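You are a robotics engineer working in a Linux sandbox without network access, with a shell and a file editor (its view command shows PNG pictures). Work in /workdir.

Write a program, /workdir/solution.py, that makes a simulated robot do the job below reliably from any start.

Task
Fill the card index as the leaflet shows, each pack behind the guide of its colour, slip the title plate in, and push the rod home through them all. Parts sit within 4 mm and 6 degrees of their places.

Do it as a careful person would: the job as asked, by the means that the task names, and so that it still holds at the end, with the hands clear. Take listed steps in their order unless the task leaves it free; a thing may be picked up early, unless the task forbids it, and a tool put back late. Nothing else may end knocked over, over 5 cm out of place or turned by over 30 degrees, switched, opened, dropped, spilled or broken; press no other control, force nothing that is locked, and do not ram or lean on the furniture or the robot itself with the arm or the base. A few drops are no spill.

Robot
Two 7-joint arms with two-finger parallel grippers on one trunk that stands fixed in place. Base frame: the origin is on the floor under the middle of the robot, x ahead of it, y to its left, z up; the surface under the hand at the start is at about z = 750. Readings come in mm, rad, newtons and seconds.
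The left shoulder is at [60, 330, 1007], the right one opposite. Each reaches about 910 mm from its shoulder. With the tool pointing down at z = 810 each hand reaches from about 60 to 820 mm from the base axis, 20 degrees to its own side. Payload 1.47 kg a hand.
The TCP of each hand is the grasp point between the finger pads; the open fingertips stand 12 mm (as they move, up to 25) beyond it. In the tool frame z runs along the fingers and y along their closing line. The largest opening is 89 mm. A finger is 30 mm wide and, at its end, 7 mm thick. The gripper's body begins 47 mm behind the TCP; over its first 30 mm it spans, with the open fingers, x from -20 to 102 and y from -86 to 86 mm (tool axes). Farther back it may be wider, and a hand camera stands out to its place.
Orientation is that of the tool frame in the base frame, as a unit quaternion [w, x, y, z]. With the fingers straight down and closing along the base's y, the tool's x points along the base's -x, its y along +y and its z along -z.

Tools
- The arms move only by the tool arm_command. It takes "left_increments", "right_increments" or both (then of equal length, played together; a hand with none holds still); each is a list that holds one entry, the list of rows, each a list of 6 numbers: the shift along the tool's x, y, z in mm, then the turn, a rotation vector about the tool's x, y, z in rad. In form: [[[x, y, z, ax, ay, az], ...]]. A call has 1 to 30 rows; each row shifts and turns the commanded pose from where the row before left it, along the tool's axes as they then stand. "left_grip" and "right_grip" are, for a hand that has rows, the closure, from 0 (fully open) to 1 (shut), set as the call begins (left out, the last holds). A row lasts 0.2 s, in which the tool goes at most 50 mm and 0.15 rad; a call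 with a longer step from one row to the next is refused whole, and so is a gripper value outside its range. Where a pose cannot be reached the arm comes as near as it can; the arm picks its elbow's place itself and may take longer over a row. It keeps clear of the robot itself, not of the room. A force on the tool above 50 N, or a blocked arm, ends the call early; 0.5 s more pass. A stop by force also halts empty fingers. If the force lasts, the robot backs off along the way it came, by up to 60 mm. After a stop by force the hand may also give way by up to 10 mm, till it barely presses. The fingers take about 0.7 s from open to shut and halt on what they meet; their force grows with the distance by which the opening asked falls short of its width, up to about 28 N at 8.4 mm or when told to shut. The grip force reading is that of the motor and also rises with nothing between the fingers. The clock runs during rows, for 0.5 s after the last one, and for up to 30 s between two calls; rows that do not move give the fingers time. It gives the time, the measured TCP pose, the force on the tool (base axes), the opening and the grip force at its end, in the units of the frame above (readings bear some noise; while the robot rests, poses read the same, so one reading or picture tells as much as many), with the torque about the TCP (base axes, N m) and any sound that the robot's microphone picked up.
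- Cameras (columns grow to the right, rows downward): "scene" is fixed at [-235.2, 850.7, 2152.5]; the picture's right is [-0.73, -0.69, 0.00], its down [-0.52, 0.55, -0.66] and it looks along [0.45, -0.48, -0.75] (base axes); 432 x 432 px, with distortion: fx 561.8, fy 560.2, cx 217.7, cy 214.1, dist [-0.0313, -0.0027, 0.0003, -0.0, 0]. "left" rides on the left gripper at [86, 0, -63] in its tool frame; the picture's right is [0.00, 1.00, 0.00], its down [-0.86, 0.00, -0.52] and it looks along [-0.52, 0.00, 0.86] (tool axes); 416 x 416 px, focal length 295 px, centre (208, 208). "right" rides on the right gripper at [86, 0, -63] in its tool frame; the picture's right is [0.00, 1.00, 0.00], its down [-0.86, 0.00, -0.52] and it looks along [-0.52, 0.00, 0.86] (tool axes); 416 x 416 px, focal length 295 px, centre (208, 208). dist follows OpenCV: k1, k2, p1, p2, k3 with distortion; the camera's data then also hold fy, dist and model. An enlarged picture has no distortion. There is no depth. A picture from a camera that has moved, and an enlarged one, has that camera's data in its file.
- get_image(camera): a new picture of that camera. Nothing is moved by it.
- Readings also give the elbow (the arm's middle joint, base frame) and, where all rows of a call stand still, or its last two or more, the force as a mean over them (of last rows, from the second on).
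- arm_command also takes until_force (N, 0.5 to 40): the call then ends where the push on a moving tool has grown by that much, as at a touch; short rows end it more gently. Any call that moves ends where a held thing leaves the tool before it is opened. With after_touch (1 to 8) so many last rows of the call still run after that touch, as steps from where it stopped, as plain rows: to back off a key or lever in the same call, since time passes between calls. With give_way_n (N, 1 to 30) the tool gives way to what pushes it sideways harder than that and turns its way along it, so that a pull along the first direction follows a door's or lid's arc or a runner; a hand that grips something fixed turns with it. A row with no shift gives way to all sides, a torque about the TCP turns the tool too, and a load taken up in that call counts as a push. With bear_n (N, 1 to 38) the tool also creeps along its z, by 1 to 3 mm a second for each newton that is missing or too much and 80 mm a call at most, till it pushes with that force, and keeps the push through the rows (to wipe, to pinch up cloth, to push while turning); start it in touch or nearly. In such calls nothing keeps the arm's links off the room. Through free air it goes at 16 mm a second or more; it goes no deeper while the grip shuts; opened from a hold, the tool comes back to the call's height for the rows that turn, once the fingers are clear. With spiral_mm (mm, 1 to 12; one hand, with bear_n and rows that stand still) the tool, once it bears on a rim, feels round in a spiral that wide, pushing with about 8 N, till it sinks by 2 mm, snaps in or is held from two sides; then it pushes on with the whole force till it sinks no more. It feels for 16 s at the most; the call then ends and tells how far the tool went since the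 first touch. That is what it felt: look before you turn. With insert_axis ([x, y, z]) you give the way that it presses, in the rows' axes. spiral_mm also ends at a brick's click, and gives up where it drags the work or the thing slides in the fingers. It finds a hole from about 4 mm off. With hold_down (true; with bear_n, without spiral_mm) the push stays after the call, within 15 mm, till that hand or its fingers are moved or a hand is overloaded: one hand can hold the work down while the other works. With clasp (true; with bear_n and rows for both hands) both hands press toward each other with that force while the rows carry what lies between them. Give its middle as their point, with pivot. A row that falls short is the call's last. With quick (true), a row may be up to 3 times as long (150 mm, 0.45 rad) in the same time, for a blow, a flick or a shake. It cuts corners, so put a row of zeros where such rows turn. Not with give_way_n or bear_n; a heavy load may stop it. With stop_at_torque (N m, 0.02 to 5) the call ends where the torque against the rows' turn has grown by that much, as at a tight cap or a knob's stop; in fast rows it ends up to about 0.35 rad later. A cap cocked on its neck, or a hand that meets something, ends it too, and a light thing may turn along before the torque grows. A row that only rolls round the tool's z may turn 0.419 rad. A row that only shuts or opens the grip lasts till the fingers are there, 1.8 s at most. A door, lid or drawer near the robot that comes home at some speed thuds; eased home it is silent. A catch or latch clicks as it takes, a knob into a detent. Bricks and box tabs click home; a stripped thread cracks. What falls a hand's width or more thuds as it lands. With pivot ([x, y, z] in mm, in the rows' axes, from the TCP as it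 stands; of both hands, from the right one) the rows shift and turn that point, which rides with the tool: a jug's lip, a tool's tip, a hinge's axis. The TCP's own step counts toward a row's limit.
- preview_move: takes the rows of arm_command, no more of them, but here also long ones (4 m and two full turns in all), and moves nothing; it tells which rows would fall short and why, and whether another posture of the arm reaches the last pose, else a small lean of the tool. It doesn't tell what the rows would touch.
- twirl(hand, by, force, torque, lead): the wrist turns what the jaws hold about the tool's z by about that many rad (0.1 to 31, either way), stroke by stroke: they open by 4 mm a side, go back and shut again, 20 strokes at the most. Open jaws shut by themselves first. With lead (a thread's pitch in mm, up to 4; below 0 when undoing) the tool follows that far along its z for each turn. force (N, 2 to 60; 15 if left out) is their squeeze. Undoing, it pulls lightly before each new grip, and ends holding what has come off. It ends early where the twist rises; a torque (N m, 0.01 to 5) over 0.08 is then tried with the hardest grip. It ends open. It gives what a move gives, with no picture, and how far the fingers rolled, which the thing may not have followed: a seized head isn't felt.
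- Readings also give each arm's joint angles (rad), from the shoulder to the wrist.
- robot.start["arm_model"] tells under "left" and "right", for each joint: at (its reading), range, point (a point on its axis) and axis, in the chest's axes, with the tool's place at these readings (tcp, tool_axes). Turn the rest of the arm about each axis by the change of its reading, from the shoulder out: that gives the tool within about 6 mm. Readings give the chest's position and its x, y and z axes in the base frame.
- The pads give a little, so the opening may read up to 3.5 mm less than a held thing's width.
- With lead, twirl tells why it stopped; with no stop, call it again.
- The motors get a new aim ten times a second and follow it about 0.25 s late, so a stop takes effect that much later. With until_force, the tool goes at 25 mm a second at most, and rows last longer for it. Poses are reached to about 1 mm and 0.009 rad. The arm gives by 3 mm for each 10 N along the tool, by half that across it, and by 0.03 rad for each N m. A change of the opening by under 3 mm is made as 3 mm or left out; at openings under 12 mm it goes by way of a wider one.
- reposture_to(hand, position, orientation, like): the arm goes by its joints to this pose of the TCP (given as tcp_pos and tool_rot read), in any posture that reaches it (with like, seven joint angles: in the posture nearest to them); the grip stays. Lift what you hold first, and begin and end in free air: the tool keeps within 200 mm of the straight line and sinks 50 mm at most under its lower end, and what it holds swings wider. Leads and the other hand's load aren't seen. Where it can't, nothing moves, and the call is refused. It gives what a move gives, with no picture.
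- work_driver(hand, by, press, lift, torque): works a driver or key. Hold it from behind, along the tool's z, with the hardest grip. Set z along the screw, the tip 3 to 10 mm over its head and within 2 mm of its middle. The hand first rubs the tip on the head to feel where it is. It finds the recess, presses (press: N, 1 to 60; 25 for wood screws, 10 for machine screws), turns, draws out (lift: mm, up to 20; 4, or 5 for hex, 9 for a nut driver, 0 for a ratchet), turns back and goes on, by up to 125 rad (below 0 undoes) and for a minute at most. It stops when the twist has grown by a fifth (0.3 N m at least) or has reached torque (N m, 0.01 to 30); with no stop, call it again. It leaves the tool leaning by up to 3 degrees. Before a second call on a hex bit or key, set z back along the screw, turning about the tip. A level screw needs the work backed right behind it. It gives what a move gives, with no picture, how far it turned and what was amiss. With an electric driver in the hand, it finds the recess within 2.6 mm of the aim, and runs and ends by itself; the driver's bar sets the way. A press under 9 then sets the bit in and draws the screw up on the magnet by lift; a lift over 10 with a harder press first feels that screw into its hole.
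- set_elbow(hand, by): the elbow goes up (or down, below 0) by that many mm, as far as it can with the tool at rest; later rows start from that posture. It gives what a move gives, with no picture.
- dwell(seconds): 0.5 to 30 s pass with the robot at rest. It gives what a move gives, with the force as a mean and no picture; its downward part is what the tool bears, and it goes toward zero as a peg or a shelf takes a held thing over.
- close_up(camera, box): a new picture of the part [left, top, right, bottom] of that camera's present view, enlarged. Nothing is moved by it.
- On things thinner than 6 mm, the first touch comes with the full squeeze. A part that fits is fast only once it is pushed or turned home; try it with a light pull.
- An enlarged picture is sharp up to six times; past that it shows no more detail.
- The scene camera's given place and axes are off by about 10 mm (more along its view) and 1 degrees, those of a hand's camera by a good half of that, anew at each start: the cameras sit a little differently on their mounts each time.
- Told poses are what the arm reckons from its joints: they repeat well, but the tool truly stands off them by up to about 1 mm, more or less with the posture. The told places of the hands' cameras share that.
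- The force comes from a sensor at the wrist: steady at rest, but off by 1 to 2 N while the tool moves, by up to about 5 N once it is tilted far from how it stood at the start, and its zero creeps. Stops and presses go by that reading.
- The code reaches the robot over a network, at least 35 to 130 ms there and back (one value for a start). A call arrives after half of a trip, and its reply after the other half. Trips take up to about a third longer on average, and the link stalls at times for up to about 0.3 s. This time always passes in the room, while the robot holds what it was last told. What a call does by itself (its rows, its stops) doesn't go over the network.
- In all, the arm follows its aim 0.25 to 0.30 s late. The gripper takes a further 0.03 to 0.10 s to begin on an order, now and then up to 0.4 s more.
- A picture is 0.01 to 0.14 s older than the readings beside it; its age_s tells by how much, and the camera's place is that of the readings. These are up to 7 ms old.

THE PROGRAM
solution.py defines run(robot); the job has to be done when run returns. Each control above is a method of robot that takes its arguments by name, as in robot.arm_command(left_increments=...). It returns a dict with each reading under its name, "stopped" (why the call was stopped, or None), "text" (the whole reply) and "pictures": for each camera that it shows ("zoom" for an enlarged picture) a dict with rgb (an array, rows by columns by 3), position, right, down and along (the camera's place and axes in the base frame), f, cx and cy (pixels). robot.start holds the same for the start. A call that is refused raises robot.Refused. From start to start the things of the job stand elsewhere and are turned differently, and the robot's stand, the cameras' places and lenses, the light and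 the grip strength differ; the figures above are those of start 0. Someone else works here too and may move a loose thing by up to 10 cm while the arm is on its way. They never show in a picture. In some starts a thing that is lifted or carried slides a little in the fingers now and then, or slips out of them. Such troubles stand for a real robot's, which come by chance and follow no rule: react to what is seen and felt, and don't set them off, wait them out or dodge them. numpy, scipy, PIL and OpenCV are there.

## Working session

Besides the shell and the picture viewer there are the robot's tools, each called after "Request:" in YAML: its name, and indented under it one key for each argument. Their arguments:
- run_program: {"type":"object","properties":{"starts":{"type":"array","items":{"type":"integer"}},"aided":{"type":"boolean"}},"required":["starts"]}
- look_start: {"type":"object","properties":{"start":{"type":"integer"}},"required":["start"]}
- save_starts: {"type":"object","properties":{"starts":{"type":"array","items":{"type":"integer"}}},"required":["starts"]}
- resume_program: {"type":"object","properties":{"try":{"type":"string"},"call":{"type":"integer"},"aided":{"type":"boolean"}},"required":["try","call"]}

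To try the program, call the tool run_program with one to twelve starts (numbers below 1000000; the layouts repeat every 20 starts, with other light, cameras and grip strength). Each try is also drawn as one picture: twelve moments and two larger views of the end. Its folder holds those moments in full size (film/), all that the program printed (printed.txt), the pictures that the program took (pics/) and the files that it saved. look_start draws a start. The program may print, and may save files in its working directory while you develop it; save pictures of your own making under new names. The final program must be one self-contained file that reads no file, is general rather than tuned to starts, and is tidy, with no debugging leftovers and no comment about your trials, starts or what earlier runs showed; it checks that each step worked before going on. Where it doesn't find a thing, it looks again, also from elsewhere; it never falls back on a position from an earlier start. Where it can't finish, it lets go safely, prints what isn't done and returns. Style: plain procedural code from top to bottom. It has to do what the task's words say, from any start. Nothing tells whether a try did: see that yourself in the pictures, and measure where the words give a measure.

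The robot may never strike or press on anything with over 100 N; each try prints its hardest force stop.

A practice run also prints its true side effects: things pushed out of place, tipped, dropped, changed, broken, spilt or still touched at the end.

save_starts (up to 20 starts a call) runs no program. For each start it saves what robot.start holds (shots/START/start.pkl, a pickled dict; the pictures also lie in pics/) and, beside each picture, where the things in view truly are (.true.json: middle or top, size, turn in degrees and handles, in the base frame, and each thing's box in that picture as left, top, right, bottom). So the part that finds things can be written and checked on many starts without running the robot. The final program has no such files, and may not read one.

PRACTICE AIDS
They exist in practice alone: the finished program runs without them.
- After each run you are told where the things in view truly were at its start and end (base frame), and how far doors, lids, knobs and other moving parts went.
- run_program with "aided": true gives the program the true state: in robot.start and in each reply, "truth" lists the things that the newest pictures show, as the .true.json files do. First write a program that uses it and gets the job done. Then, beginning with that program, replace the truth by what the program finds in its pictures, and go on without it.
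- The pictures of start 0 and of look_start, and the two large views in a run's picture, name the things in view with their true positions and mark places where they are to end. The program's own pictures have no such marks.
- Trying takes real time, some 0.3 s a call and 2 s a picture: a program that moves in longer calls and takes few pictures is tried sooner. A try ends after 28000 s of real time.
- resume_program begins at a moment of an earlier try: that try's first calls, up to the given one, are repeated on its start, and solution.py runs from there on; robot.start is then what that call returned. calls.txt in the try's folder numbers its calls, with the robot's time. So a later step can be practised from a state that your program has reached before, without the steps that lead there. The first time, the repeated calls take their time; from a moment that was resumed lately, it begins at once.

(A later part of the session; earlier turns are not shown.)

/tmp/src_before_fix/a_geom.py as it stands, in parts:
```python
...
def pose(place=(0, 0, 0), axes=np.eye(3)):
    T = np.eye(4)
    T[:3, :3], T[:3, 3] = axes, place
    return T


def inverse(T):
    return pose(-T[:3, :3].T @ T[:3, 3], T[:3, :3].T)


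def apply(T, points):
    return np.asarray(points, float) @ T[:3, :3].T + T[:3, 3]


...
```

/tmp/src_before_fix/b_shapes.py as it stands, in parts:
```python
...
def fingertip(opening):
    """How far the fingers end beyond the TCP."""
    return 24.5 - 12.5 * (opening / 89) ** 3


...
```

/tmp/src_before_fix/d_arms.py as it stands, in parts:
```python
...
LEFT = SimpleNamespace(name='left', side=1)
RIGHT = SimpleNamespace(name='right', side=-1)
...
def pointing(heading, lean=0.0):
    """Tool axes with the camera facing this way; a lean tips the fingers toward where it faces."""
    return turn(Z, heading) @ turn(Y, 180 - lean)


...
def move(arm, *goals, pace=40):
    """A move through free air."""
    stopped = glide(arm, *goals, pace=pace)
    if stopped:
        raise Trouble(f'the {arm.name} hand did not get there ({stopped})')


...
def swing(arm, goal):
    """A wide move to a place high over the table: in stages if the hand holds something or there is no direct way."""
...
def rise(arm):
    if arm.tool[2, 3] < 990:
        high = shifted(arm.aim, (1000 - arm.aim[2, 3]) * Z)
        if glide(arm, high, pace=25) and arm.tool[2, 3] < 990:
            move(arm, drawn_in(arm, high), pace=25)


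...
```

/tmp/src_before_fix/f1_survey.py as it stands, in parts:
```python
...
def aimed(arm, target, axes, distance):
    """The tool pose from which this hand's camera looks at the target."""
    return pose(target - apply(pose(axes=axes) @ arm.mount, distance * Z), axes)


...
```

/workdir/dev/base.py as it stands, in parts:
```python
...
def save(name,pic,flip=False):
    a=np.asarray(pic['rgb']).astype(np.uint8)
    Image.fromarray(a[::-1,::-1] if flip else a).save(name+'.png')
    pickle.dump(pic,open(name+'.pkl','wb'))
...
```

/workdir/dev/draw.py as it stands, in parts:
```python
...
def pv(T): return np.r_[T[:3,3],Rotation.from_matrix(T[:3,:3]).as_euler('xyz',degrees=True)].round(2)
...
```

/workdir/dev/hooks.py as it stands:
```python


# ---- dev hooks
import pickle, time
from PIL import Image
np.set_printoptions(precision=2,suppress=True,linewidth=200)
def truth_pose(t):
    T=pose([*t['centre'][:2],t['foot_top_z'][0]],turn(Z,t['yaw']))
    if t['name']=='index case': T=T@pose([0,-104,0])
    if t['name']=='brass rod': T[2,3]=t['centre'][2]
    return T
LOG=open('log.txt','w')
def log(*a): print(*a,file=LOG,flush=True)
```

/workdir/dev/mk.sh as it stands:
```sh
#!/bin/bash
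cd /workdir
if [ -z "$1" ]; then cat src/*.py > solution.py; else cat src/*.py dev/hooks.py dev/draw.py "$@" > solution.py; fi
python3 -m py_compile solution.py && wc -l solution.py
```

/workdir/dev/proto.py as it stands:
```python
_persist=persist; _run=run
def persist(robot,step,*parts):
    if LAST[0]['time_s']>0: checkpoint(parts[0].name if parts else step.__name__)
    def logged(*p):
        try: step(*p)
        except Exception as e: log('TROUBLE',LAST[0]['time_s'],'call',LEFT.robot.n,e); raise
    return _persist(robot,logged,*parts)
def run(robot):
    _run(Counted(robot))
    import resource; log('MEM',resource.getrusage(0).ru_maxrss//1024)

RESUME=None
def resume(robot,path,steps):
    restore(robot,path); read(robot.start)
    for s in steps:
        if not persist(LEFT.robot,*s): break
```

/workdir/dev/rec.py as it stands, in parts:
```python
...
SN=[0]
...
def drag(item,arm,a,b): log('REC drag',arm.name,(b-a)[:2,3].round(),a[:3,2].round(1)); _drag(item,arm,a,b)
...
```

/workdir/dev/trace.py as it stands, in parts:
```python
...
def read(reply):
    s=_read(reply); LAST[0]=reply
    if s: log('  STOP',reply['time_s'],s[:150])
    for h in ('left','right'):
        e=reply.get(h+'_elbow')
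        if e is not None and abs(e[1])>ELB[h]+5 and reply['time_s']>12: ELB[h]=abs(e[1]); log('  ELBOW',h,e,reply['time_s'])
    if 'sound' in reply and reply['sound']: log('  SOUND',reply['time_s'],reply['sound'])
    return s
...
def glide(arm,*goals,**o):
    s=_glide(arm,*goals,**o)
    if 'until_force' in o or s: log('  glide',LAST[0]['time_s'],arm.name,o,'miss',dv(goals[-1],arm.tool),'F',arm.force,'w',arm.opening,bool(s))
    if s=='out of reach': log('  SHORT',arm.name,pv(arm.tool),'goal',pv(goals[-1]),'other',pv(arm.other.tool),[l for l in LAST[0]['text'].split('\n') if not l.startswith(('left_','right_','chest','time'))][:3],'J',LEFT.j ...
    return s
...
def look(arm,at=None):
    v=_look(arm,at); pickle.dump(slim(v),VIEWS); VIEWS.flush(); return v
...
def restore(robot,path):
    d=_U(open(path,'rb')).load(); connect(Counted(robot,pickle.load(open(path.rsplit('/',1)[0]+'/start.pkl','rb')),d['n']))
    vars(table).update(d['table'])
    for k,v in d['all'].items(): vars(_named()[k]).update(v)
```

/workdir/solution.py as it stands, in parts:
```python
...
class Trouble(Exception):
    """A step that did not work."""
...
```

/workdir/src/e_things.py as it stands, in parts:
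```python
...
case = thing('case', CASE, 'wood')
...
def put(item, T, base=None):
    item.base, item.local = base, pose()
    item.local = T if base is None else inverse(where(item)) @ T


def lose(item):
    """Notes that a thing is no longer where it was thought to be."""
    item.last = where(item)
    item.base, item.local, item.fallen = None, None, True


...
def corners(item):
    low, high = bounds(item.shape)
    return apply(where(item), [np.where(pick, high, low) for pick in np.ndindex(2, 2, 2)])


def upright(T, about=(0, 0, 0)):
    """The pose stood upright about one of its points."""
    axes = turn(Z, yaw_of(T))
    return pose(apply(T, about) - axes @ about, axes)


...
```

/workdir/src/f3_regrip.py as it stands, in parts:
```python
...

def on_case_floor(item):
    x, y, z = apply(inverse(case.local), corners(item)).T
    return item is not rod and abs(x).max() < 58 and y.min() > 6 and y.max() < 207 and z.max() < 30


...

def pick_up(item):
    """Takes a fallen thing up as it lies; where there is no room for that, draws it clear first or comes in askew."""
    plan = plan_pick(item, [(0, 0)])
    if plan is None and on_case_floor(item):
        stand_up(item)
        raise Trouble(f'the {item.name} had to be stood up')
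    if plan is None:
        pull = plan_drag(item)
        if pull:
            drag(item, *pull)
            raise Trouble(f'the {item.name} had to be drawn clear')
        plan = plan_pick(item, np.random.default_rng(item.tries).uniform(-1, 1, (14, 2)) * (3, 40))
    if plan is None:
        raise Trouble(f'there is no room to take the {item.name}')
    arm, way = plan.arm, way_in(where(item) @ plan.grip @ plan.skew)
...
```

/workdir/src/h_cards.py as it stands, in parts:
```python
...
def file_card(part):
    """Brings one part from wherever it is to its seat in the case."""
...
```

```bash
cd /workdir && grep -v "fit " runs/051_start519/log.txt | cut -c1-220; ls runs/051_start519; python - <<'E'
from PIL import Image
import glob,numpy as np
f=sorted(glob.glob('runs/051_start519/s*_g.jpg'))[:8]
ims=[np.array(Image.open(x).resize((400,400))) for x in f]
while len(ims)%4: ims.append(ims[0]*0)
Image.fromarray(np.vstack([np.hstack(ims[i:i+4]) for i in range(0,len(ims),4)])).save('/tmp/m.png')
E
```

```text
== back stop call 65 t 307.8
  jaws 308.8 left 89 88.9 0.2 F [ 0.2 -0.1  0.2]
  jaws 309.9 right 89 88.9 0.0 F [ 0.3 -0.1  0.1]
REC seek back stop [540.84 -33.14 765.05 -89.91   0.08 -15.  ] in case [ 33.46 121.52  14.98 -89.83   0.1   75.02] cpu 6
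REC plan 1 cpu 0 None
REC drag left [-36.   0.] [-0.  0. -1.]
  jaws 360.0 left 0 0.0 16.0 F [ 0.4 -0.4  0.2]
  STOP 366.9 stopped in row 14 (left hand): the force on the tool changed by as much as was asked; the commanded pose now lies on the row's line, as far along as t
  glide 366.9 left {'pace': 3, 'until_force': 2} miss [-0.5   1.24 -4.78  0.11 -0.    0.44] F [ 0.3 -0.4  0.3] w 0.0 True
  SU {'pace': 3, 'until_force': 2} stopped in row 14 (left hand): the force on the tool changed by as much as was asked; the commanded pose now lies on the row's line, as far along as the tool got [   0.96  130.06   46.2
  SU {'pace': 4, 'bear_n': 4} None [  0.27  94.96  46.28 179.74  -0.    89.68] [ 1.5 -0.4  2.9]
  glide 380.1 left {'pace': 4, 'until_force': 3} miss [-0.64  1.02  0.02 -0.11  0.23 -0.02] F [ 0.3 -0.2 -0.2] w 0.0 False
  SU {'pace': 4, 'until_force': 3} None [  0.73 177.36  37.48 179.97  -0.23  90.02] [ 0.3 -0.2 -0.2]
  glide 388.4 left {'pace': 5, 'until_force': 12} miss [-0.16  0.16 -0.37 -0.11  0.23 -0.02] F [ 0.4 -0.2  0. ] w 0.0 False
  SU {'pace': 5, 'until_force': 12} None [ -0.01  80.06 123.88 179.97  -0.23  90.02] [ 0.4 -0.2  0. ]
  glide 394.9 left {'pace': 3, 'bear_n': 3} miss [ 0.46 -0.42 37.62  0.34 -0.23 -0.13] F [ 0.4 -0.1  0. ] w 0.0 True
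  SHORT left [ 439.8     1.1   854.9  -179.66    0.23    0.12] goal [439.34   0.68 892.52 180.     0.    -0.02] other [ 449.9  -329.7  1100.   -179.89   -9.98    0.11] ["left joints allow a turn about the tool's z of: [4
  SU {'pace': 3, 'bear_n': 3} out of reach [  -0.61   20.46  104.88 -179.57    0.23   90.14] [ 0.4 -0.1  0. ]
  match case 0.56 [411.68  -1.16 749.67   0.08   0.25 -89.9 ]
after stand_up case [411.68  -1.16 750.     0.     0.   -89.9 ]
TROUBLE 417.8 call 132 the back stop had to be stood up
  jaws 430.1 left 89 88.9 0.1 F [ 0.5 -0.2  0.2]
  jaws 431.2 right 89 88.9 0.1 F [0.4 0.1 0. ]
REC seek back stop [476.21 -38.97 765.28 -90.29   0.47  -0.13] in case [ 37.01  64.68  15.26 -90.24   0.37  89.86] cpu 6
REC plan 1 cpu 0 None
REC drag left [0. 0.] [-0. -0. -1.]
  jaws 479.7 left 0 0.0 16.5 F [ 0.2 -0.3  0.1]
  STOP 486.5 stopped in row 15 (left hand): the force on the tool changed by as much as was asked; the commanded pose now lies on the row's line, as far along as t
  glide 486.5 left {'pace': 3, 'until_force': 2} miss [-0.26  1.02 -4.81  0.11  0.11  0.35] F [0.5 0.  0.4] w 0.0 True
  SU {'pace': 3, 'until_force': 2} stopped in row 15 (left hand): the force on the tool changed by as much as was asked; the commanded pose now lies on the row's line, as far along as the tool got [   3.08   64.41   46.4
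  SU {'pace': 4, 'bear_n': 4} None [   3.18   64.61   46.42 -179.83   -0.22   89.65] [-0.7  0.8  4.3]
  glide 498.1 left {'pace': 4, 'until_force': 3} miss [ 0.4  -0.07  0.89 -0.    0.11  0.  ] F [0.3 0.  0.4] w 0.0 False
  SU {'pace': 4, 'until_force': 3} None [   1.98  178.33   36.92 -179.94   -0.22   90.  ] [0.3 0.  0.4]
  glide 506.3 left {'pace': 5, 'until_force': 12} miss [-0.33  0.22 -0.8  -0.    0.11  0.  ] F [0.5 0.  0.7] w 0.0 False
  SU {'pace': 5, 'until_force': 12} None [   2.35   79.68  124.45 -179.94   -0.22   90.  ] [0.5 0.  0.7]
  glide 512.6 left {'pace': 3, 'bear_n': 3} miss [-0.6  -0.68 28.79 -0.    0.11  0.  ] F [ 0.4 -0.1  0.6] w 0.0 True
  SHORT left [430.9   -3.3  863.8  180.    -0.11   0.  ] goal [431.5   -3.98 892.59 180.     0.     0.  ] other [ 450.   -332.2  1100.1   179.98  -10.1     0.23] ["left joints allow a turn about the tool's z of: [4.363, 
  SU {'pace': 3, 'bear_n': 3} out of reach [   1.44   19.19  113.74 -179.94   -0.22   90.  ] [ 0.4 -0.1  0.6]
  match case 0.54 [402.55  -1.75 749.91   0.11  -0.03 -90.13]
after stand_up case [402.55  -1.75 750.     0.     0.   -90.13]
TROUBLE 535.9 call 199 the back stop had to be stood up
  jaws 548.9 left 89 88.4 0.1 F [ 0.3 -0.4  0.2]
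  jaws 550.7 right 89 88.9 0.1 F [ 0.4 -0.1 -0.1]
REC seek back stop [467.73 -38.42 765.19 -90.68  -0.33   0.12] in case [ 37.31  64.28  15.14 -90.7   -0.32  89.94] cpu 6
REC plan 1 cpu 0 None
REC drag left [0. 0.] [-0. -0. -1.]
  jaws 599.3 left 0 0.0 14.4 F [0.3 0.  0.5]
  STOP 606.1 stopped in row 14 (left hand): the force on the tool changed by as much as was asked; the commanded pose now lies on the row's line, as far along as t
  glide 606.1 left {'pace': 3, 'until_force': 2} miss [ 0.13  0.38 -4.65  0.11  0.   -0.06] F [ 0.2 -0.1  0.4] w 0.0 True
  SU {'pace': 3, 'until_force': 2} stopped in row 14 (left hand): the force on the tool changed by as much as was asked; the commanded pose now lies on the row's line, as far along as the tool got [   2.68   64.46   46.1
  SU {'pace': 4, 'bear_n': 4} None [   2.88   64.56   46.14 -179.9     0.01   90.06] [-1.1  0.8  4.3]
  glide 617.4 left {'pace': 4, 'until_force': 3} miss [ 0.25  0.12 -0.55 -0.23  0.34 -0.06] F [0.4 0.  0.8] w 0.0 False
  SU {'pace': 4, 'until_force': 3} None [  2.42 178.26  38.02 179.75  -0.33  90.06] [0.4 0.  0.8]
  glide 625.5 left {'pace': 5, 'until_force': 12} miss [ 0.72  0.33 -1.24  0.23 -0.11  0.06] F [ 0.2 -0.1  0.3] w 0.0 False
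  SU {'pace': 5, 'until_force': 12} None [   2.6    80.97  124.74 -179.79    0.13   89.94] [ 0.2 -0.1  0.3]
  glide 632.1 left {'pace': 3, 'bear_n': 3} miss [ 0.05 -0.36 32.25 -0.23 -0.    0.17] F [0.3 0.2 0.4] w 0.0 True
  SHORT left [423.4   -3.2  860.3  179.77   0.     0.  ] goal [423.35  -3.56 892.55 180.     0.     0.17] other [ 450.2  -330.8  1100.    179.88  -10.1     0.01] ["left joints allow a turn about the tool's z of: [4.538, 
  SU {'pace': 3, 'bear_n': 3} out of reach [  1.92  20.07 110.25 179.75   0.01  89.83] [0.3 0.2 0.4]
  match case 0.55 [395.31  -1.05 749.5    0.05   0.21 -89.93]
after stand_up case [395.31  -1.05 750.     0.     0.   -89.93]
TROUBLE 653.4 call 266 the back stop had to be stood up
  jaws 664.7 left 89 88.9 0.0 F [ 0.5 -0.3  0.5]
  jaws 666.5 right 89 88.9 0.0 F [ 0.4  0.2 -0.2]
REC seek back stop [460.76 -38.54 765.54 -90.43   0.03   0.19] in case [ 37.74  64.86  15.   -90.38   0.04  89.97] cpu 6
REC plan 1 cpu 0 None
REC drag left [0. 0.] [-0. -0. -1.]
  jaws 715.7 left 0 0.0 10.6 F [ 0.3 -0.1  0.2]
  STOP 722.4 stopped in row 14 (left hand): the force on the tool changed by as much as was asked; the commanded pose now lies on the row's line, as far along as t
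  glide 722.4 left {'pace': 3, 'until_force': 2} miss [-0.64 -0.05 -4.4   0.46  0.   -0.12] F [ 0.5 -0.1  0.6] w 0.0 True
  SU {'pace': 3, 'until_force': 2} stopped in row 14 (left hand): the force on the tool changed by as much as was asked; the commanded pose now lies on the row's line, as far along as the tool got [   2.72   64.24   45.8
  SU {'pace': 4, 'bear_n': 4} None [   3.03   64.44   45.79 -179.49    0.01   90.12] [-0.9  1.2  4.8]
  glide 733.9 left {'pace': 4, 'until_force': 3} miss [-0.07  1.1   0.6   0.23  0.23 -0.  ] F [ 0.6 -0.3  0.4] w 0.0 False
  SU {'pace': 4, 'until_force': 3} None [   3.87  177.94   36.88 -179.72   -0.22   90.  ] [ 0.6 -0.3  0.4]
  glide 742.1 left {'pace': 5, 'until_force': 12} miss [ 0.01 -0.59 -0.09  0.23  0.23  0.11] F [ 0.3 -0.1  0.1] w 0.0 False
  SU {'pace': 5, 'until_force': 12} None [   2.26   80.25  123.59 -179.72   -0.22   89.89] [ 0.3 -0.1  0.1]
  glide 748.6 left {'pace': 3, 'bear_n': 3} miss [ 0.14 -0.63 32.7  -0.23 -0.12  0.11] F [ 0.5 -0.4  0.3] w 0.0 True
  SHORT left [415.9   -3.1  860.3  179.77   0.11   0.11] goal [415.76  -3.73 893.   180.     0.     0.23] other [ 449.9  -330.8  1099.9  -179.76  -10.1    -0.14] ["left joints allow a turn about the tool's z of: [4.538, 
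  SU {'pace': 3, 'bear_n': 3} out of reach [  2.21  20.15 109.8  179.82   0.12  89.89] [ 0.5 -0.4  0.3]
  match case 0.53 [388.25  -1.57 749.8    0.14   0.22 -89.87]
after stand_up case [388.25  -1.57 750.     0.     0.   -89.87]
TROUBLE 772.3 call 333 the back stop had to be stood up
calls.txt
cp65.pkl
film
film.png
log.txt
pics
printed.txt
s01_spot.jpg
s02_g.jpg
s03_g.jpg
s04_g.jpg
s05_g.jpg
s06_g.jpg
s07_stood.jpg
s08_spot.jpg
s09_g.jpg
s10_g.jpg
s11_g.jpg
s12_g.jpg
s13_g.jpg
s14_stood.jpg
s15_spot.jpg
s16_g.jpg
s17_g.jpg
s18_g.jpg
s19_g.jpg
s20_g.jpg
s21_stood.jpg
s22_spot.jpg
s23_g.jpg
s24_g.jpg
s25_g.jpg
s26_g.jpg
s27_g.jpg
s28_stood.jpg
solution.py
start.pkl
views.pks
```

View /tmp/m.png

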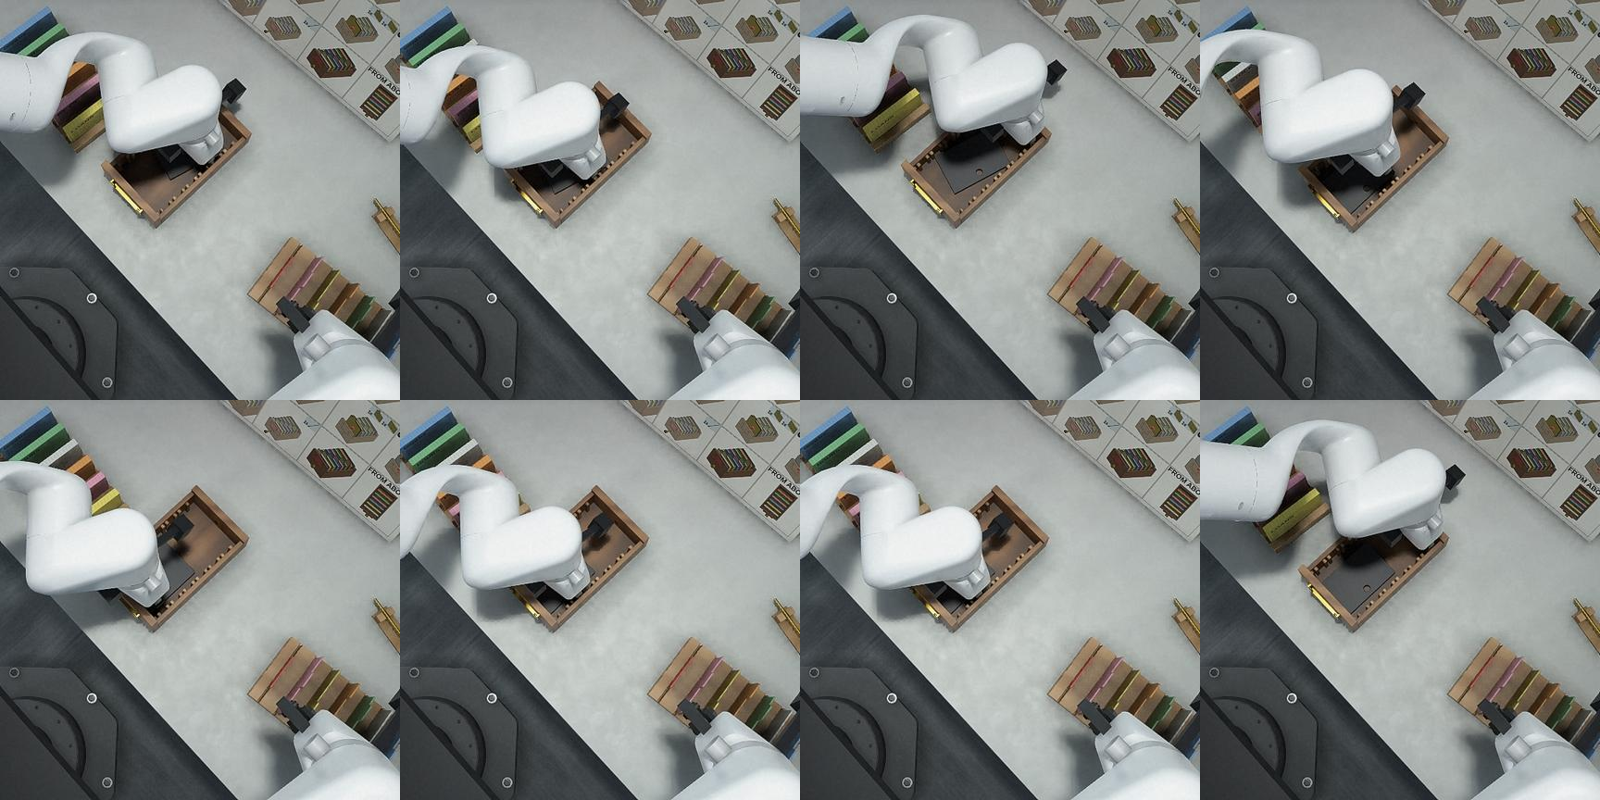

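```bash
cd /workdir && cat > /tmp/x.py <<'E'
def side(tag):
    SN[0]+=1; v=look(RIGHT,corners(case)); Image.fromarray(v.rgb if v.rgb.dtype==np.uint8 else (np.clip(v.rgb,0,255)).astype(np.uint8)).save(f's{SN[0]:02d}_side.jpg')
    log('  SU',tag,pv(inverse(case.local)@LEFT.tool),LEFT.force)
def stand_up(part):
    arm, (x, y, _) = LEFT, apply(inverse(case.local), corners(part)).mean(0)
    def fingers(y, z):
        return upright(case.local) @ pose((x, y, z + fingertip(0)), pointing(270))
    drag(part, arm, fingers(y, 8 + part.thickness), fingers(min(y, 95), 8 + part.thickness))
    move(arm, fingers(178, 110))
    glide(arm, fingers(178, 11), pace=4, until_force=3)
    tgt=apply(case.local,(0,90,40))
    for h in (-90,90):
      g=aimed(RIGHT,tgt,pointing(h,15),300)
      if g[1,3]<-100: break
    swing(RIGHT,g)
    glide(arm, fingers(131, 11), pace=5); side('wall')
    P=lambda d: fingers(26+105*np.cos(np.radians(d))-3.6*np.sqrt(d), 11+105*np.sin(np.radians(d)))
    for a,b in ((0,5),(5,10),(10,20),(20,35),(35,55)):
        glide(arm,*[P(d) for d in np.arange(a+2.5,b+1,2.5)],pace=5,until_force=12); side(b)
    glide(arm,*[P(d) for d in range(60,91,5)],pace=3,bear_n=3); side(90)
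    rise(arm); side('up')
def run(robot):
    restore(robot,'/workdir/runs/047_start519/cp65.pkl'); read(robot.start)
    for k,b in ((stop,-.4),(plate,.4),*[(g,-1.2) for g in guides]): k.bias=b
    LEFT.aim,RIGHT.aim=LEFT.tool,RIGHT.tool
    put(stop,case.local@pose((0,150,100))); lose(stop)
    n=[0]
    def step(p):
        n[0]+=1
        if n[0]<2: file_card(p)
    persist(LEFT.robot,step,stop)
E
dev/mk.sh dev/trace.py dev/proto.py dev/rec.py /tmp/x.py
```

```text
1932 solution.py
```

Request:
resume_program:
  try: "046_start519"
  call: 168

```text
start 519: the program ran to its end; ended at 416 s after 66 calls; force stops 0; side effects: none; picture: runs/052_start519/film.png
truly, at the start (base frame, mm): index case middle [514.0, -52.0, 794.0], turned -97.0 degrees; index pack middle [476.0, 246.0, 795.0], turned -4.0 degrees; tab guide middle [536.0, -408.0, 805.0], turned 8.0 degrees; index pack middle [468.0, 139.0, 795.0], turned -4.0 degrees; tab guide middle [523.0, -313.0, 805.0], turned 8.0 degrees; index pack middle [482.0, 318.0, 795.0], turned -4.0 degrees; tab guide middle [541.0, -440.0, 805.0], turned 8.0 degrees; index pack middle [471.0, 175.0, 795.0], turned -4.0 degrees; tab guide middle [518.0, -282.0, 805.0], turned 8.0 degrees; index pack middle [479.0, 282.0, 795.0], turned -4.0 degrees; tab guide middle [532.0, -377.0, 805.0], turned 8.0 degrees; index pack middle [474.0, 210.0, 795.0], turned -4.0 degrees; tab guide middle [527.0, -345.0, 805.0], turned 8.0 degrees; back stop middle [644.0, 267.0, 785.0], turned -13.0 degrees; title plate middle [514.0, -250.0, 778.0], turned 8.0 degrees; brass rod middle [692.0, -388.0, 770.0], turned -10.0 degrees
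truly, at the end (base frame, mm): index case middle [503.0, 1.0, 794.0], turned -89.0 degrees; index pack middle [476.0, 246.0, 795.0], turned -4.0 degrees; tab guide middle [536.0, -408.0, 805.0], turned 8.0 degrees; index pack middle [468.0, 139.0, 795.0], turned -4.0 degrees; tab guide middle [523.0, -313.0, 805.0], turned 8.0 degrees; index pack middle [482.0, 318.0, 795.0], turned -4.0 degrees; tab guide middle [541.0, -440.0, 805.0], turned 8.0 degrees; index pack middle [471.0, 175.0, 795.0], turned -4.0 degrees; tab guide middle [518.0, -282.0, 805.0], turned 8.0 degrees; index pack middle [479.0, 282.0, 795.0], turned -4.0 degrees; tab guide middle [532.0, -377.0, 805.0], turned 8.0 degrees; index pack middle [474.0, 210.0, 795.0], turned -4.0 degrees; tab guide middle [527.0, -345.0, 805.0], turned 8.0 degrees; back stop middle [465.0, -4.0, 765.0], turned 1.0 degrees; title plate middle [514.0, -250.0, 778.0], turned 8.0 degrees; brass rod middle [692.0, -388.0, 770.0], turned -10.0 degrees
Trouble: the back stop had to be stood up
```

```bash
cd /workdir && grep -E "SU|TROUBLE" runs/052_start519/log.txt | cut -c1-220; python - <<'E'
from PIL import Image
import glob,numpy as np
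f=sorted(glob.glob('runs/052_start519/s*_side.jpg'))[:8]
ims=[np.array(Image.open(x).resize((400,400))) for x in f]
while len(ims)%4: ims.append(ims[0]*0)
Image.fromarray(np.vstack([np.hstack(ims[i:i+4]) for i in range(0,len(ims),4)])).save('/tmp/m.png')
E
```

```text
  SU wall [ -0.8  131.85  35.43 179.81  -0.33  89.79] [0.3 0.  0. ]
  SU 5 [  -0.81  123.26   44.73 -179.85   -0.1    89.78] [ 0.8 -0.5 -0.1]
  SU 10 [  -0.72  118.66   53.93 -179.85   -0.1    89.78] [ 1.3 -0.1 -0.4]
  SU 20 [  -0.44  108.36   71.53 -179.85    0.01   89.79] [ 0.  -0.4  0. ]
  SU 35 [  -0.97   90.57   95.53 -179.85    0.01   89.79] [ 0.4 -0.1  0.1]
  SU 55 [  -0.8    59.57  121.74 -179.85    0.01   89.79] [ 0.3 -0.5  0. ]
  SU 90 [ -0.47  -7.53 111.95 179.46  -0.1   89.79] [2.2 1.  4.2]
  SU up [ -0.35  -8.1  247.36 179.46   0.01  89.9 ] [ 0.4 -0.2  0.3]
TROUBLE 415.7 call 131 the back stop had to be stood up
```

View /tmp/m.png

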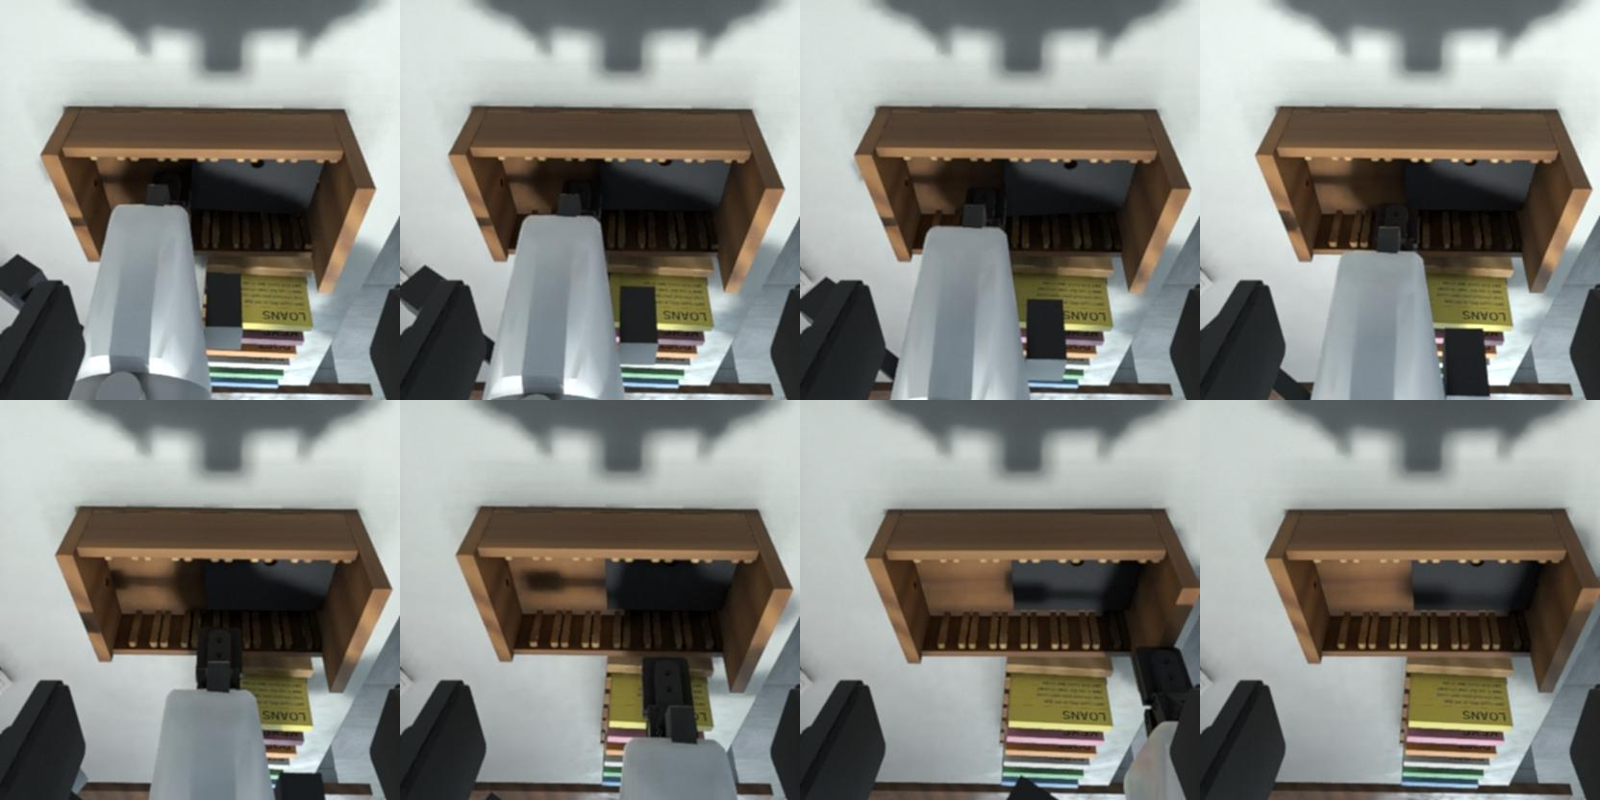

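```bash
cd /workdir && python - <<'E'
s=open('/tmp/x.py').read()
a=s.index("    glide(arm, fingers(131, 11)"); b=s.index("def run(robot)")
s=s[:a]+'''    P=lambda d: fingers(27+105*np.cos(np.radians(d))-.6*min(d,30)-.2*min(d,60), 10+105*np.sin(np.radians(d))-.1*min(d,30))
    glide(arm,*[P(d) for d in range(0,56,5)],pace=12); side(55)
    glide(arm,*[P(d) for d in range(60,76,5)],pace=3,bear_n=2); side(75)
    glide(arm,*[P(d) for d in range(80,91,5)],pace=3,bear_n=2); side(90)
    rise(arm); side('up')
'''+s[b:]
open('/tmp/x.py','w').write(s)
E
dev/mk.sh dev/trace.py dev/proto.py dev/rec.py /tmp/x.py
```

```text
1931 solution.py
```

Request:
resume_program:
  try: "046_start519"
  call: 168

```text
start 519: the program ran to its end; ended at 400 s after 54 calls; force stops 0; side effects: none; picture: runs/053_start519/film.png
truly, at the start (base frame, mm): index case middle [514.0, -52.0, 794.0], turned -97.0 degrees; index pack middle [476.0, 246.0, 795.0], turned -4.0 degrees; tab guide middle [536.0, -408.0, 805.0], turned 8.0 degrees; index pack middle [468.0, 139.0, 795.0], turned -4.0 degrees; tab guide middle [523.0, -313.0, 805.0], turned 8.0 degrees; index pack middle [482.0, 318.0, 795.0], turned -4.0 degrees; tab guide middle [541.0, -440.0, 805.0], turned 8.0 degrees; index pack middle [471.0, 175.0, 795.0], turned -4.0 degrees; tab guide middle [518.0, -282.0, 805.0], turned 8.0 degrees; index pack middle [479.0, 282.0, 795.0], turned -4.0 degrees; tab guide middle [532.0, -377.0, 805.0], turned 8.0 degrees; index pack middle [474.0, 210.0, 795.0], turned -4.0 degrees; tab guide middle [527.0, -345.0, 805.0], turned 8.0 degrees; back stop middle [644.0, 267.0, 785.0], turned -13.0 degrees; title plate middle [514.0, -250.0, 778.0], turned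 8.0 degrees; brass rod middle [692.0, -388.0, 770.0], turned -10.0 degrees
truly, at the end (base frame, mm): index case middle [497.0, -1.0, 794.0], turned -90.0 degrees; index pack middle [476.0, 246.0, 795.0], turned -4.0 degrees; tab guide middle [536.0, -408.0, 805.0], turned 8.0 degrees; index pack middle [468.0, 139.0, 795.0], turned -4.0 degrees; tab guide middle [523.0, -313.0, 805.0], turned 8.0 degrees; index pack middle [482.0, 318.0, 795.0], turned -4.0 degrees; tab guide middle [541.0, -440.0, 805.0], turned 8.0 degrees; index pack middle [471.0, 175.0, 795.0], turned -4.0 degrees; tab guide middle [518.0, -282.0, 805.0], turned 8.0 degrees; index pack middle [479.0, 282.0, 795.0], turned -4.0 degrees; tab guide middle [532.0, -377.0, 805.0], turned 8.0 degrees; index pack middle [474.0, 210.0, 795.0], turned -4.0 degrees; tab guide middle [527.0, -345.0, 805.0], turned 8.0 degrees; back stop middle [459.0, -4.0, 765.0], turned 0.0 degrees; title plate middle [514.0, -250.0, 778.0], turned 8.0 degrees; brass rod middle [692.0, -388.0, 770.0], turned -10.0 degrees
Trouble: the back stop had to be stood up
```

```bash
cd /workdir && grep -E "SU|TROUBLE" runs/053_start519/log.txt | cut -c1-220; python - <<'E'
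from PIL import Image
import glob,numpy as np
f=sorted(glob.glob('runs/053_start519/s*_side.jpg'))[:8]
ims=[np.array(Image.open(x).resize((400,400))) for x in f]
while len(ims)%4: ims.append(ims[0]*0)
Image.fromarray(np.vstack([np.hstack(ims[i:i+4]) for i in range(0,len(ims),4)])).save('/tmp/m.png')
E
```

```text
  SU 55 [  -0.36   58.36  117.48 -179.79   -0.01   90.05] [ 0.3 -0.3  0. ]
  SU 75 [   0.08   24.36  117.77 -179.79   -0.01   90.05] [ 0.4 -0.3 -0.3]
  SU 90 [  -0.89   -2.34  122.67 -179.79   -0.01   90.05] [0.5 0.  0. ]
  SU up [  -0.88   -2.97  249.77 -179.79   -0.01   90.05] [ 0.3 -0.1  0.3]
TROUBLE 399.4 call 119 the back stop had to be stood up
```

View /tmp/m.png

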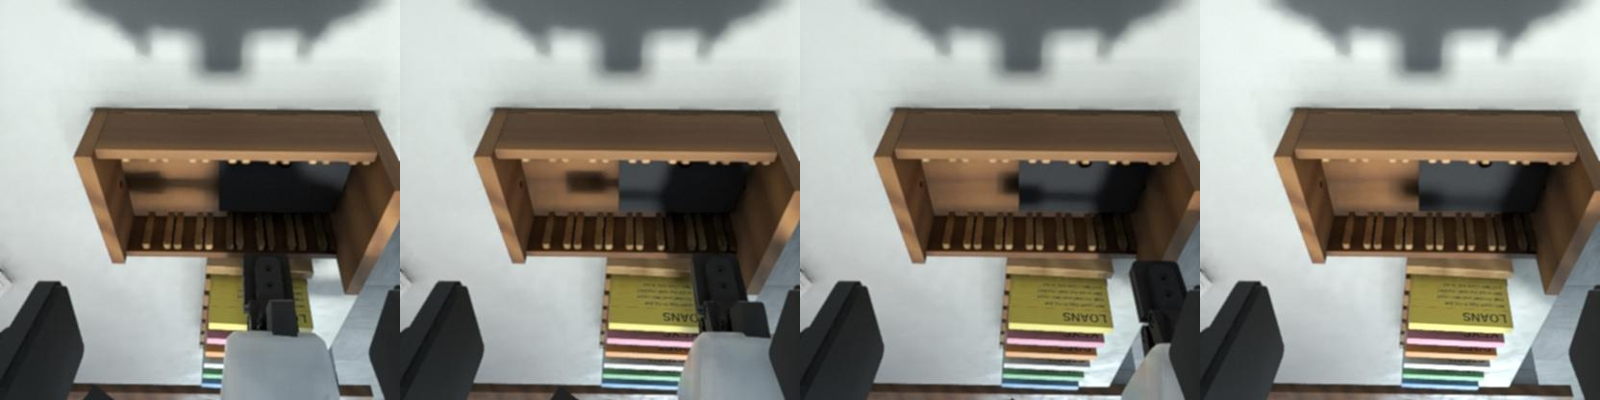

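```bash
cd /workdir && python - <<'E'
p='src/f3_regrip.py'; s=open(p).read()
a=s.index('def on_case_floor(item):'); b=s.index('def pick_up(item):')
s=s[:a]+s[b:]
old='''    if plan is None and on_case_floor(item):
        stand_up(item)
        raise Trouble(f'the {item.name} had to be stood up')
'''
assert old in s
s=s.replace(old,'')
open(p,'w').write(s)
E
dev/mk.sh; awk 'length>120{print FILENAME": "FNR}' solution.py; python -m pyflakes solution.py 2>&1 | head; python - <<'E'
import ast,re
src=open('/workdir/solution.py').read(); t=ast.parse(src)
names=[n.name for n in t.body if isinstance(n,(ast.FunctionDef,ast.ClassDef))]+[x.id for n in t.body if isinstance(n,ast.Assign) for x in ast.walk(n.targets[0]) if isinstance(x,ast.Name)]+[a.asname or a.name for n in t.body if isinstance(n,(ast.Import,ast.ImportFrom)) for a in n.names]
print([n for n in names if len(re.findall(r'\b'+n+r'\b',src))<2])
E
grep -nE "open\(|truth|pickle|print\(" solution.py; cat src/a_geom.py src/c_fit.py
```

```text
1742 solution.py
python3.13: No module named pyflakes
['run']
1723:            print(f'Trouble: {trouble}')
1742:    print('Not done: ' + ', '.join(step[0] for step in steps) if steps else 'The card index is filled.')
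"""Fills the card index: back stop, six packs with their guides, title plate, rod.

Lengths are in mm and angles in degrees unless said otherwise. A pose is a 4 x 4 matrix in
the base frame. Every thing has its own frame: x across it, y from its front to its back, z up.
"""
from itertools import product
from types import SimpleNamespace

import cv2
import numpy as np
from scipy.ndimage import gaussian_filter1d
from scipy.optimize import least_squares, linear_sum_assignment
from scipy.spatial.transform import Rotation

# ---------------------------------------------------------------- poses

X, Y, Z = np.eye(3)


def turn(axis, degrees):
    return Rotation.from_rotvec(np.radians(degrees) * axis).as_matrix()


def pose(place=(0, 0, 0), axes=np.eye(3)):
    T = np.eye(4)
    T[:3, :3], T[:3, 3] = axes, place
    return T


def inverse(T):
    return pose(-T[:3, :3].T @ T[:3, 3], T[:3, :3].T)


def apply(T, points):
    return np.asarray(points, float) @ T[:3, :3].T + T[:3, 3]


def shifted(T, by):
    return pose(T[:3, 3] + by, T[:3, :3])


def nudged(T, step):
    """T moved by three shifts and three turns in its own axes."""
    return T @ pose(step[:3], Rotation.from_rotvec(step[3:]).as_matrix())


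def between(A, B):
    """The step that nudges A to B."""
    D = inverse(A) @ B
    return np.r_[D[:3, 3], Rotation.from_matrix(D[:3, :3]).as_rotvec()]


def apart(A, B):
    """Distance (mm) and angle (degrees) between two poses."""
    step = between(A, B)
    return np.linalg.norm(step[:3]), np.degrees(np.linalg.norm(step[3:]))


def yaw_of(T):
    return np.degrees(np.arctan2(T[1, 0], T[0, 0]))


def wrap(degrees):
    return (degrees + 180) % 360 - 180


def spread(x, y, z, about_x, about_y, about_z):
    """An uncertainty in mm and degrees along a thing's own axes."""
    return np.r_[x, y, z, np.radians([about_x, about_y, about_z])]


# ---------------------------------------------------------------- fitting shapes to pictures

def shades(logs):
    """Brightness, red over blue, and green over both."""
    r, g, b = np.moveaxis(logs, 2, 0)
    return np.dstack([(r + g + b) / 3, r - b, g - (r + b) / 2])


def view_of(picture, eye):
    """A picture taken from the camera pose `eye`: `tones` serve for edges, `colours` are against the table's."""
    rgb = np.asarray(picture['rgb'], np.float32)
    smooth = cv2.GaussianBlur(rgb, (0, 0), 0.5)
    colours = shades(np.log(smooth + 4))
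    colours -= np.median(colours[colours[..., 0] >= np.percentile(colours[..., 0], 60)], axis=0)
    return SimpleNamespace(rgb=rgb, tones=shades(np.log(smooth + 20)) * np.float32([1, 0.7, 0.8]), colours=colours,
                           eye=eye, f=picture['f'], hands=[], centre=np.array([picture['cx'], picture['cy']]) - 0.5)


def project(view, points):
    """Pixels of these points, and which of them lie in the picture."""
    local = apply(inverse(view.eye), points)
    pixels = view.f * local[..., :2] / np.maximum(local[..., 2:], 1) + view.centre
    rows, columns = view.rgb.shape[:2]
    return pixels, (local[..., 2] > 20) & ((pixels > 3) & (pixels < (columns - 4, rows - 4))).all(-1)


def sample(image, pixels):
    return cv2.remap(image, pixels.astype(np.float32), None, cv2.INTER_LINEAR,
                     borderMode=cv2.BORDER_REPLICATE)


def unhidden(view, points, solids):
    """Which points the camera sees past the solids, each a pair of shape and pose."""
    seen = project(view, points)[1]
    for shape, T in list(solids) + view.hands:
        starts = apply(inverse(T), points[seen])[:, None]
        rays = apply(inverse(T), view.eye[:3, 3]) - starts + 1e-9
        a, b = (shape.blocks[:, 0] + 0.1 - starts) / rays, (shape.blocks[:, 1] - 0.1 - starts) / rays
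        enter, leave = np.minimum(a, b).max(2), np.maximum(a, b).min(2)
        seen[seen] = ~((enter < leave) & (leave > 0) & (enter < 1)).any(1)
    return seen


def trace(view, shape, T, others):
    """The visible edge points: pixels, normals, and how a nudge of the shape moves them across."""
    points, along, radius = shape.edges[:, :3], shape.edges[:, 3:6], shape.edges[:, 6:]
    rays = points - apply(inverse(T), view.eye[:3, 3])
    across = np.cross(along, rays / np.linalg.norm(rays, axis=1, keepdims=True))
    slant = np.linalg.norm(across, axis=1, keepdims=True) + 1e-9
    points = points + radius * across / slant
    keep = unhidden(view, apply(T, points), [(shape, T), *others]) & (slant[:, 0] > 0.2)
    points, across = points[keep], (across / slant)[keep]
    to_eye = inverse(view.eye) @ T
    planes = across @ to_eye[:3, :3].T
    flat = np.linalg.norm(planes[:, :2], axis=1, keepdims=True)
    scale = view.f / apply(to_eye, points)[:, 2:] / flat
    return (project(view, apply(T, points))[0], planes[:, :2] / flat,
            scale * np.c_[across, np.cross(points, across)])


def edge_peaks(view, pixels, normals, offsets):
    """Strength (0 to 1) and exact offset of the picture's edges along each normal."""
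    line = pixels[:, None] + offsets[:, None] * normals[:, None]
    sideways = normals[:, None, ::-1] * (1, -1)
    profile = sum(sample(view.tones, line + k * sideways) for k in (-1.4, 0, 1.4)) / 3
    slope = np.linalg.norm(gaussian_filter1d(profile, 1.1, axis=1, order=1), axis=2) * 2
    before, after = np.roll(slope, 1, 1), np.roll(slope, -1, 1)
    peak = (slope > before) & (slope >= after)
    peak[:, [0, -1]] = False
    exact = offsets + 0.25 * (before - after) / np.minimum(before + after - 2 * slope, -1e-9) * peak
    return peak * slope ** 2 / (slope ** 2 + 0.025 ** 2), exact


def measure_edges(views, shape, T, others, reach):
    offsets = np.arange(-reach, reach + 0.1, 0.5)
    found = []
    for view in views:
        pixels, normals, gains = trace(view, shape, T, others)
        if len(pixels):
            found.append((gains, *edge_peaks(view, pixels, normals, offsets)))
    return [np.vstack(column) for column in zip(*found)]


def search(views, shape, T, others, slack):
    """The nudge, within the slack, that lays the most model edges on picture edges."""
    reach = 60
    found = measure_edges(views, shape, T, others, reach)
    if not found:
        return np.zeros(6)
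    random = np.random.default_rng(0)
    chosen = random.permutation(len(found[0]))[:400]
    gains, peaks = found[0][chosen], found[1][chosen]
    first = np.arange(len(gains)) * peaks.shape[1] + 2 * reach
    stiffness = gains.T @ gains / len(gains)
    steps = np.vstack([np.zeros(6), random.normal(size=(2500, 6)) * slack * 1.2])
    widest = np.clip(np.sqrt(np.diag(stiffness) @ slack ** 2) / 3, 1.0, 4.0)
    for width in np.geomspace(widest, 0.7, 7):
        near = np.minimum(gaussian_filter1d(peaks, 2 * width, axis=1) * 5 * width, 1)
        near -= 0.6 * gaussian_filter1d(near, 6 * width, axis=1)
        cells = first + np.clip(np.rint(2 * steps @ gains.T), -2 * reach, 2 * reach).astype(int)
        score = near.ravel()[cells].mean(1) - 0.004 * ((steps / slack) ** 2).sum(1)
        best = steps[np.argsort(-score)[:50]]
        scatter = np.linalg.inv(stiffness / (0.6 * width) ** 2 + np.diag(4 / slack ** 2))
        tries = random.multivariate_normal(np.zeros(6), scatter, (20, 50)) * random.random((20, 50, 1)) * 1.5
        steps = np.vstack([best, (best + tries).reshape(-1, 6)])
    return steps[0]


def fit(views, shape, guess, slack, others=()):
    """The shape's pose in these views, near the guess, and the share of its edges that is seen there."""
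    T = nudged(guess, search(views, shape, guess, others, slack))
    share = 0.0
    for width in (1.5, 1.0, 0.7, 0.6):
        found = measure_edges(views, shape, T, others, 5)
        if not found or len(found[0]) < 12:
            return guess, 0.0
        gains, peaks, offsets = found
        step, moved = np.zeros(6), between(guess, T)
        for _ in range(4):
            match = peaks * np.exp(-0.5 * ((offsets - (gains @ step)[:, None]) / width) ** 2)
            best = np.arange(len(gains)), match.argmax(1)
            weighted = gains.T * match[best]
            step = np.linalg.solve(weighted @ gains + np.diag(2 / slack ** 2),
                                   weighted @ offsets[best] - 2 * moved / slack ** 2)
        T, share = nudged(T, step), match[best].mean()
    return T, share


# ---------------------------------------------------------------- finding shapes anywhere on the table

PAINTS = {'wood': (-0.7, 0.55, 0), 'brass': (-0.7, 1.0, 0.28), 'black': (-1.6, -0.05, 0), 'red': (-0.9, 1.05, -0.27),
          'orange': (-0.9, 0.95, 0.05), 'green': (-0.9, 0, 0.3), 'pink': (-0.9, 0.33, -0.24),
          'blue': (-0.9, -0.47, 0), 'yellow': (-0.9, 0.85, 0.27), 'grey': (-0.9, 0.03, 0),
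          'table': (-0.4, 0, 0)}
TABLE = 750.0
CELL = 3.0
GRID = np.dstack(np.meshgrid(np.arange(150, 1000, CELL), np.arange(-650, 700, CELL), indexing='ij'))


def likeness(colours, paint):
    return np.exp(-0.5 * (((colours - PAINTS[paint]) / (0.8, 0.27, 0.1)) ** 2).sum(-1))


def painted(views, shape, T, paint, others=()):
    """How well (0 to 1) the pictures show this paint where the shape would be."""
    points, samples = apply(T, core(shape, 400)), [[0.0]]
    for view in views:
        pixels = project(view, points[unhidden(view, points, others)])[0]
        if len(pixels):
            samples.append(likeness(sample(view.colours, pixels[None])[0], paint))
    return np.concatenate(samples).mean()


def ground_plan(views, height, paint=None):
    """A level plane at this height: its likeness to the paint, or else its edges, each as its doubled angle."""
    points = np.dstack([GRID, np.full(GRID.shape[:2], height)])
    total, count = 0, 0
    for view in views:
        pixels = project(view, points)[0]
        seen = unhidden(view, points.reshape(-1, 3), ()).reshape(GRID.shape[:2])
        if paint:
            plan = likeness(sample(view.colours, pixels), paint)
        else:
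            flat = sample(cv2.GaussianBlur(view.tones, (0, 0), 0.6), pixels)
            edges = ((cv2.Sobel(flat, -1, 0, 1) + 1j * cv2.Sobel(flat, -1, 1, 0)) ** 2).sum(2)
            plan = edges / (abs(edges) + 0.3 ** 2)
        total, count = total + seen * plan, count + seen
    return (total / np.maximum(count, min(len(views), 1.5))).astype(np.complex64)


def sweep(views, shape, paint, others):
    """The likeliest poses of a shape on a free part of the table, by its level edges and its paint, if any."""
    sky = SimpleNamespace(eye=pose((0, 0, 5000), turn(X, 180)), f=1.0, centre=50, rgb=np.zeros((100, 100)), hands=[])
    edges = shape.edges[(shape.edges[:, 5] == 0) & (shape.edges[:, 2] > 3)]
    edges = edges[unhidden(sky, edges[:, :3] + 0.3 * Z, [(shape, pose())])]
    edges = edges[np.random.default_rng(0).permutation(len(edges))[:120]]
    inner = core(shape, len(edges) // 4 if paint else 0)
    margin = int(np.linalg.norm(bounds(shape), axis=1).max() / CELL) + 5
    levels = {z: np.pad(ground_plan(views, TABLE + z), margin) for z in set(edges[:, 2].round())}
    plans = [levels[z] for z in edges[:, 2].round()]
    if paint:
        plans += [np.pad(ground_plan(views, TABLE + inner[:, 2].mean(), paint), margin)] * len(inner)
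    rows, columns = GRID.shape[:2]
    yaws = np.arange(-180.0, 180, 3)
    scores = np.zeros((len(yaws), rows, columns), np.float32)
    for score, yaw in zip(scores, yaws):
        cells = np.rint(np.vstack([edges[:, :3], inner]) @ turn(Z, yaw).T / CELL).astype(int) + margin
        normals = np.exp(-2j * (np.arctan2(edges[:, 4], edges[:, 3]) + np.radians(yaw + 90)))
        for plan, (i, j, _), weight in zip(plans, cells, np.complex64([*normals, *[1.5] * len(inner)])):
            score += (plan[i:i + rows, j:j + columns] * weight).real
    ground = np.c_[GRID.reshape(-1, 2), np.full(rows * columns, TABLE + 4)]
    for other, T in others:
        scores[:, inside(bounds(other)[None], apply(inverse(T), ground)).reshape(rows, columns)] = 0
    poses = []
    for _ in range(6):
        k, i, j = np.unravel_index(scores.argmax(), scores.shape)
        poses.append(pose((*GRID[i, j], TABLE), turn(Z, yaws[k])))
        scores[abs(wrap(yaws - yaws[k])) < 15, max(i - 5, 0):i + 6, max(j - 5, 0):j + 6] = 0
    return poses
```

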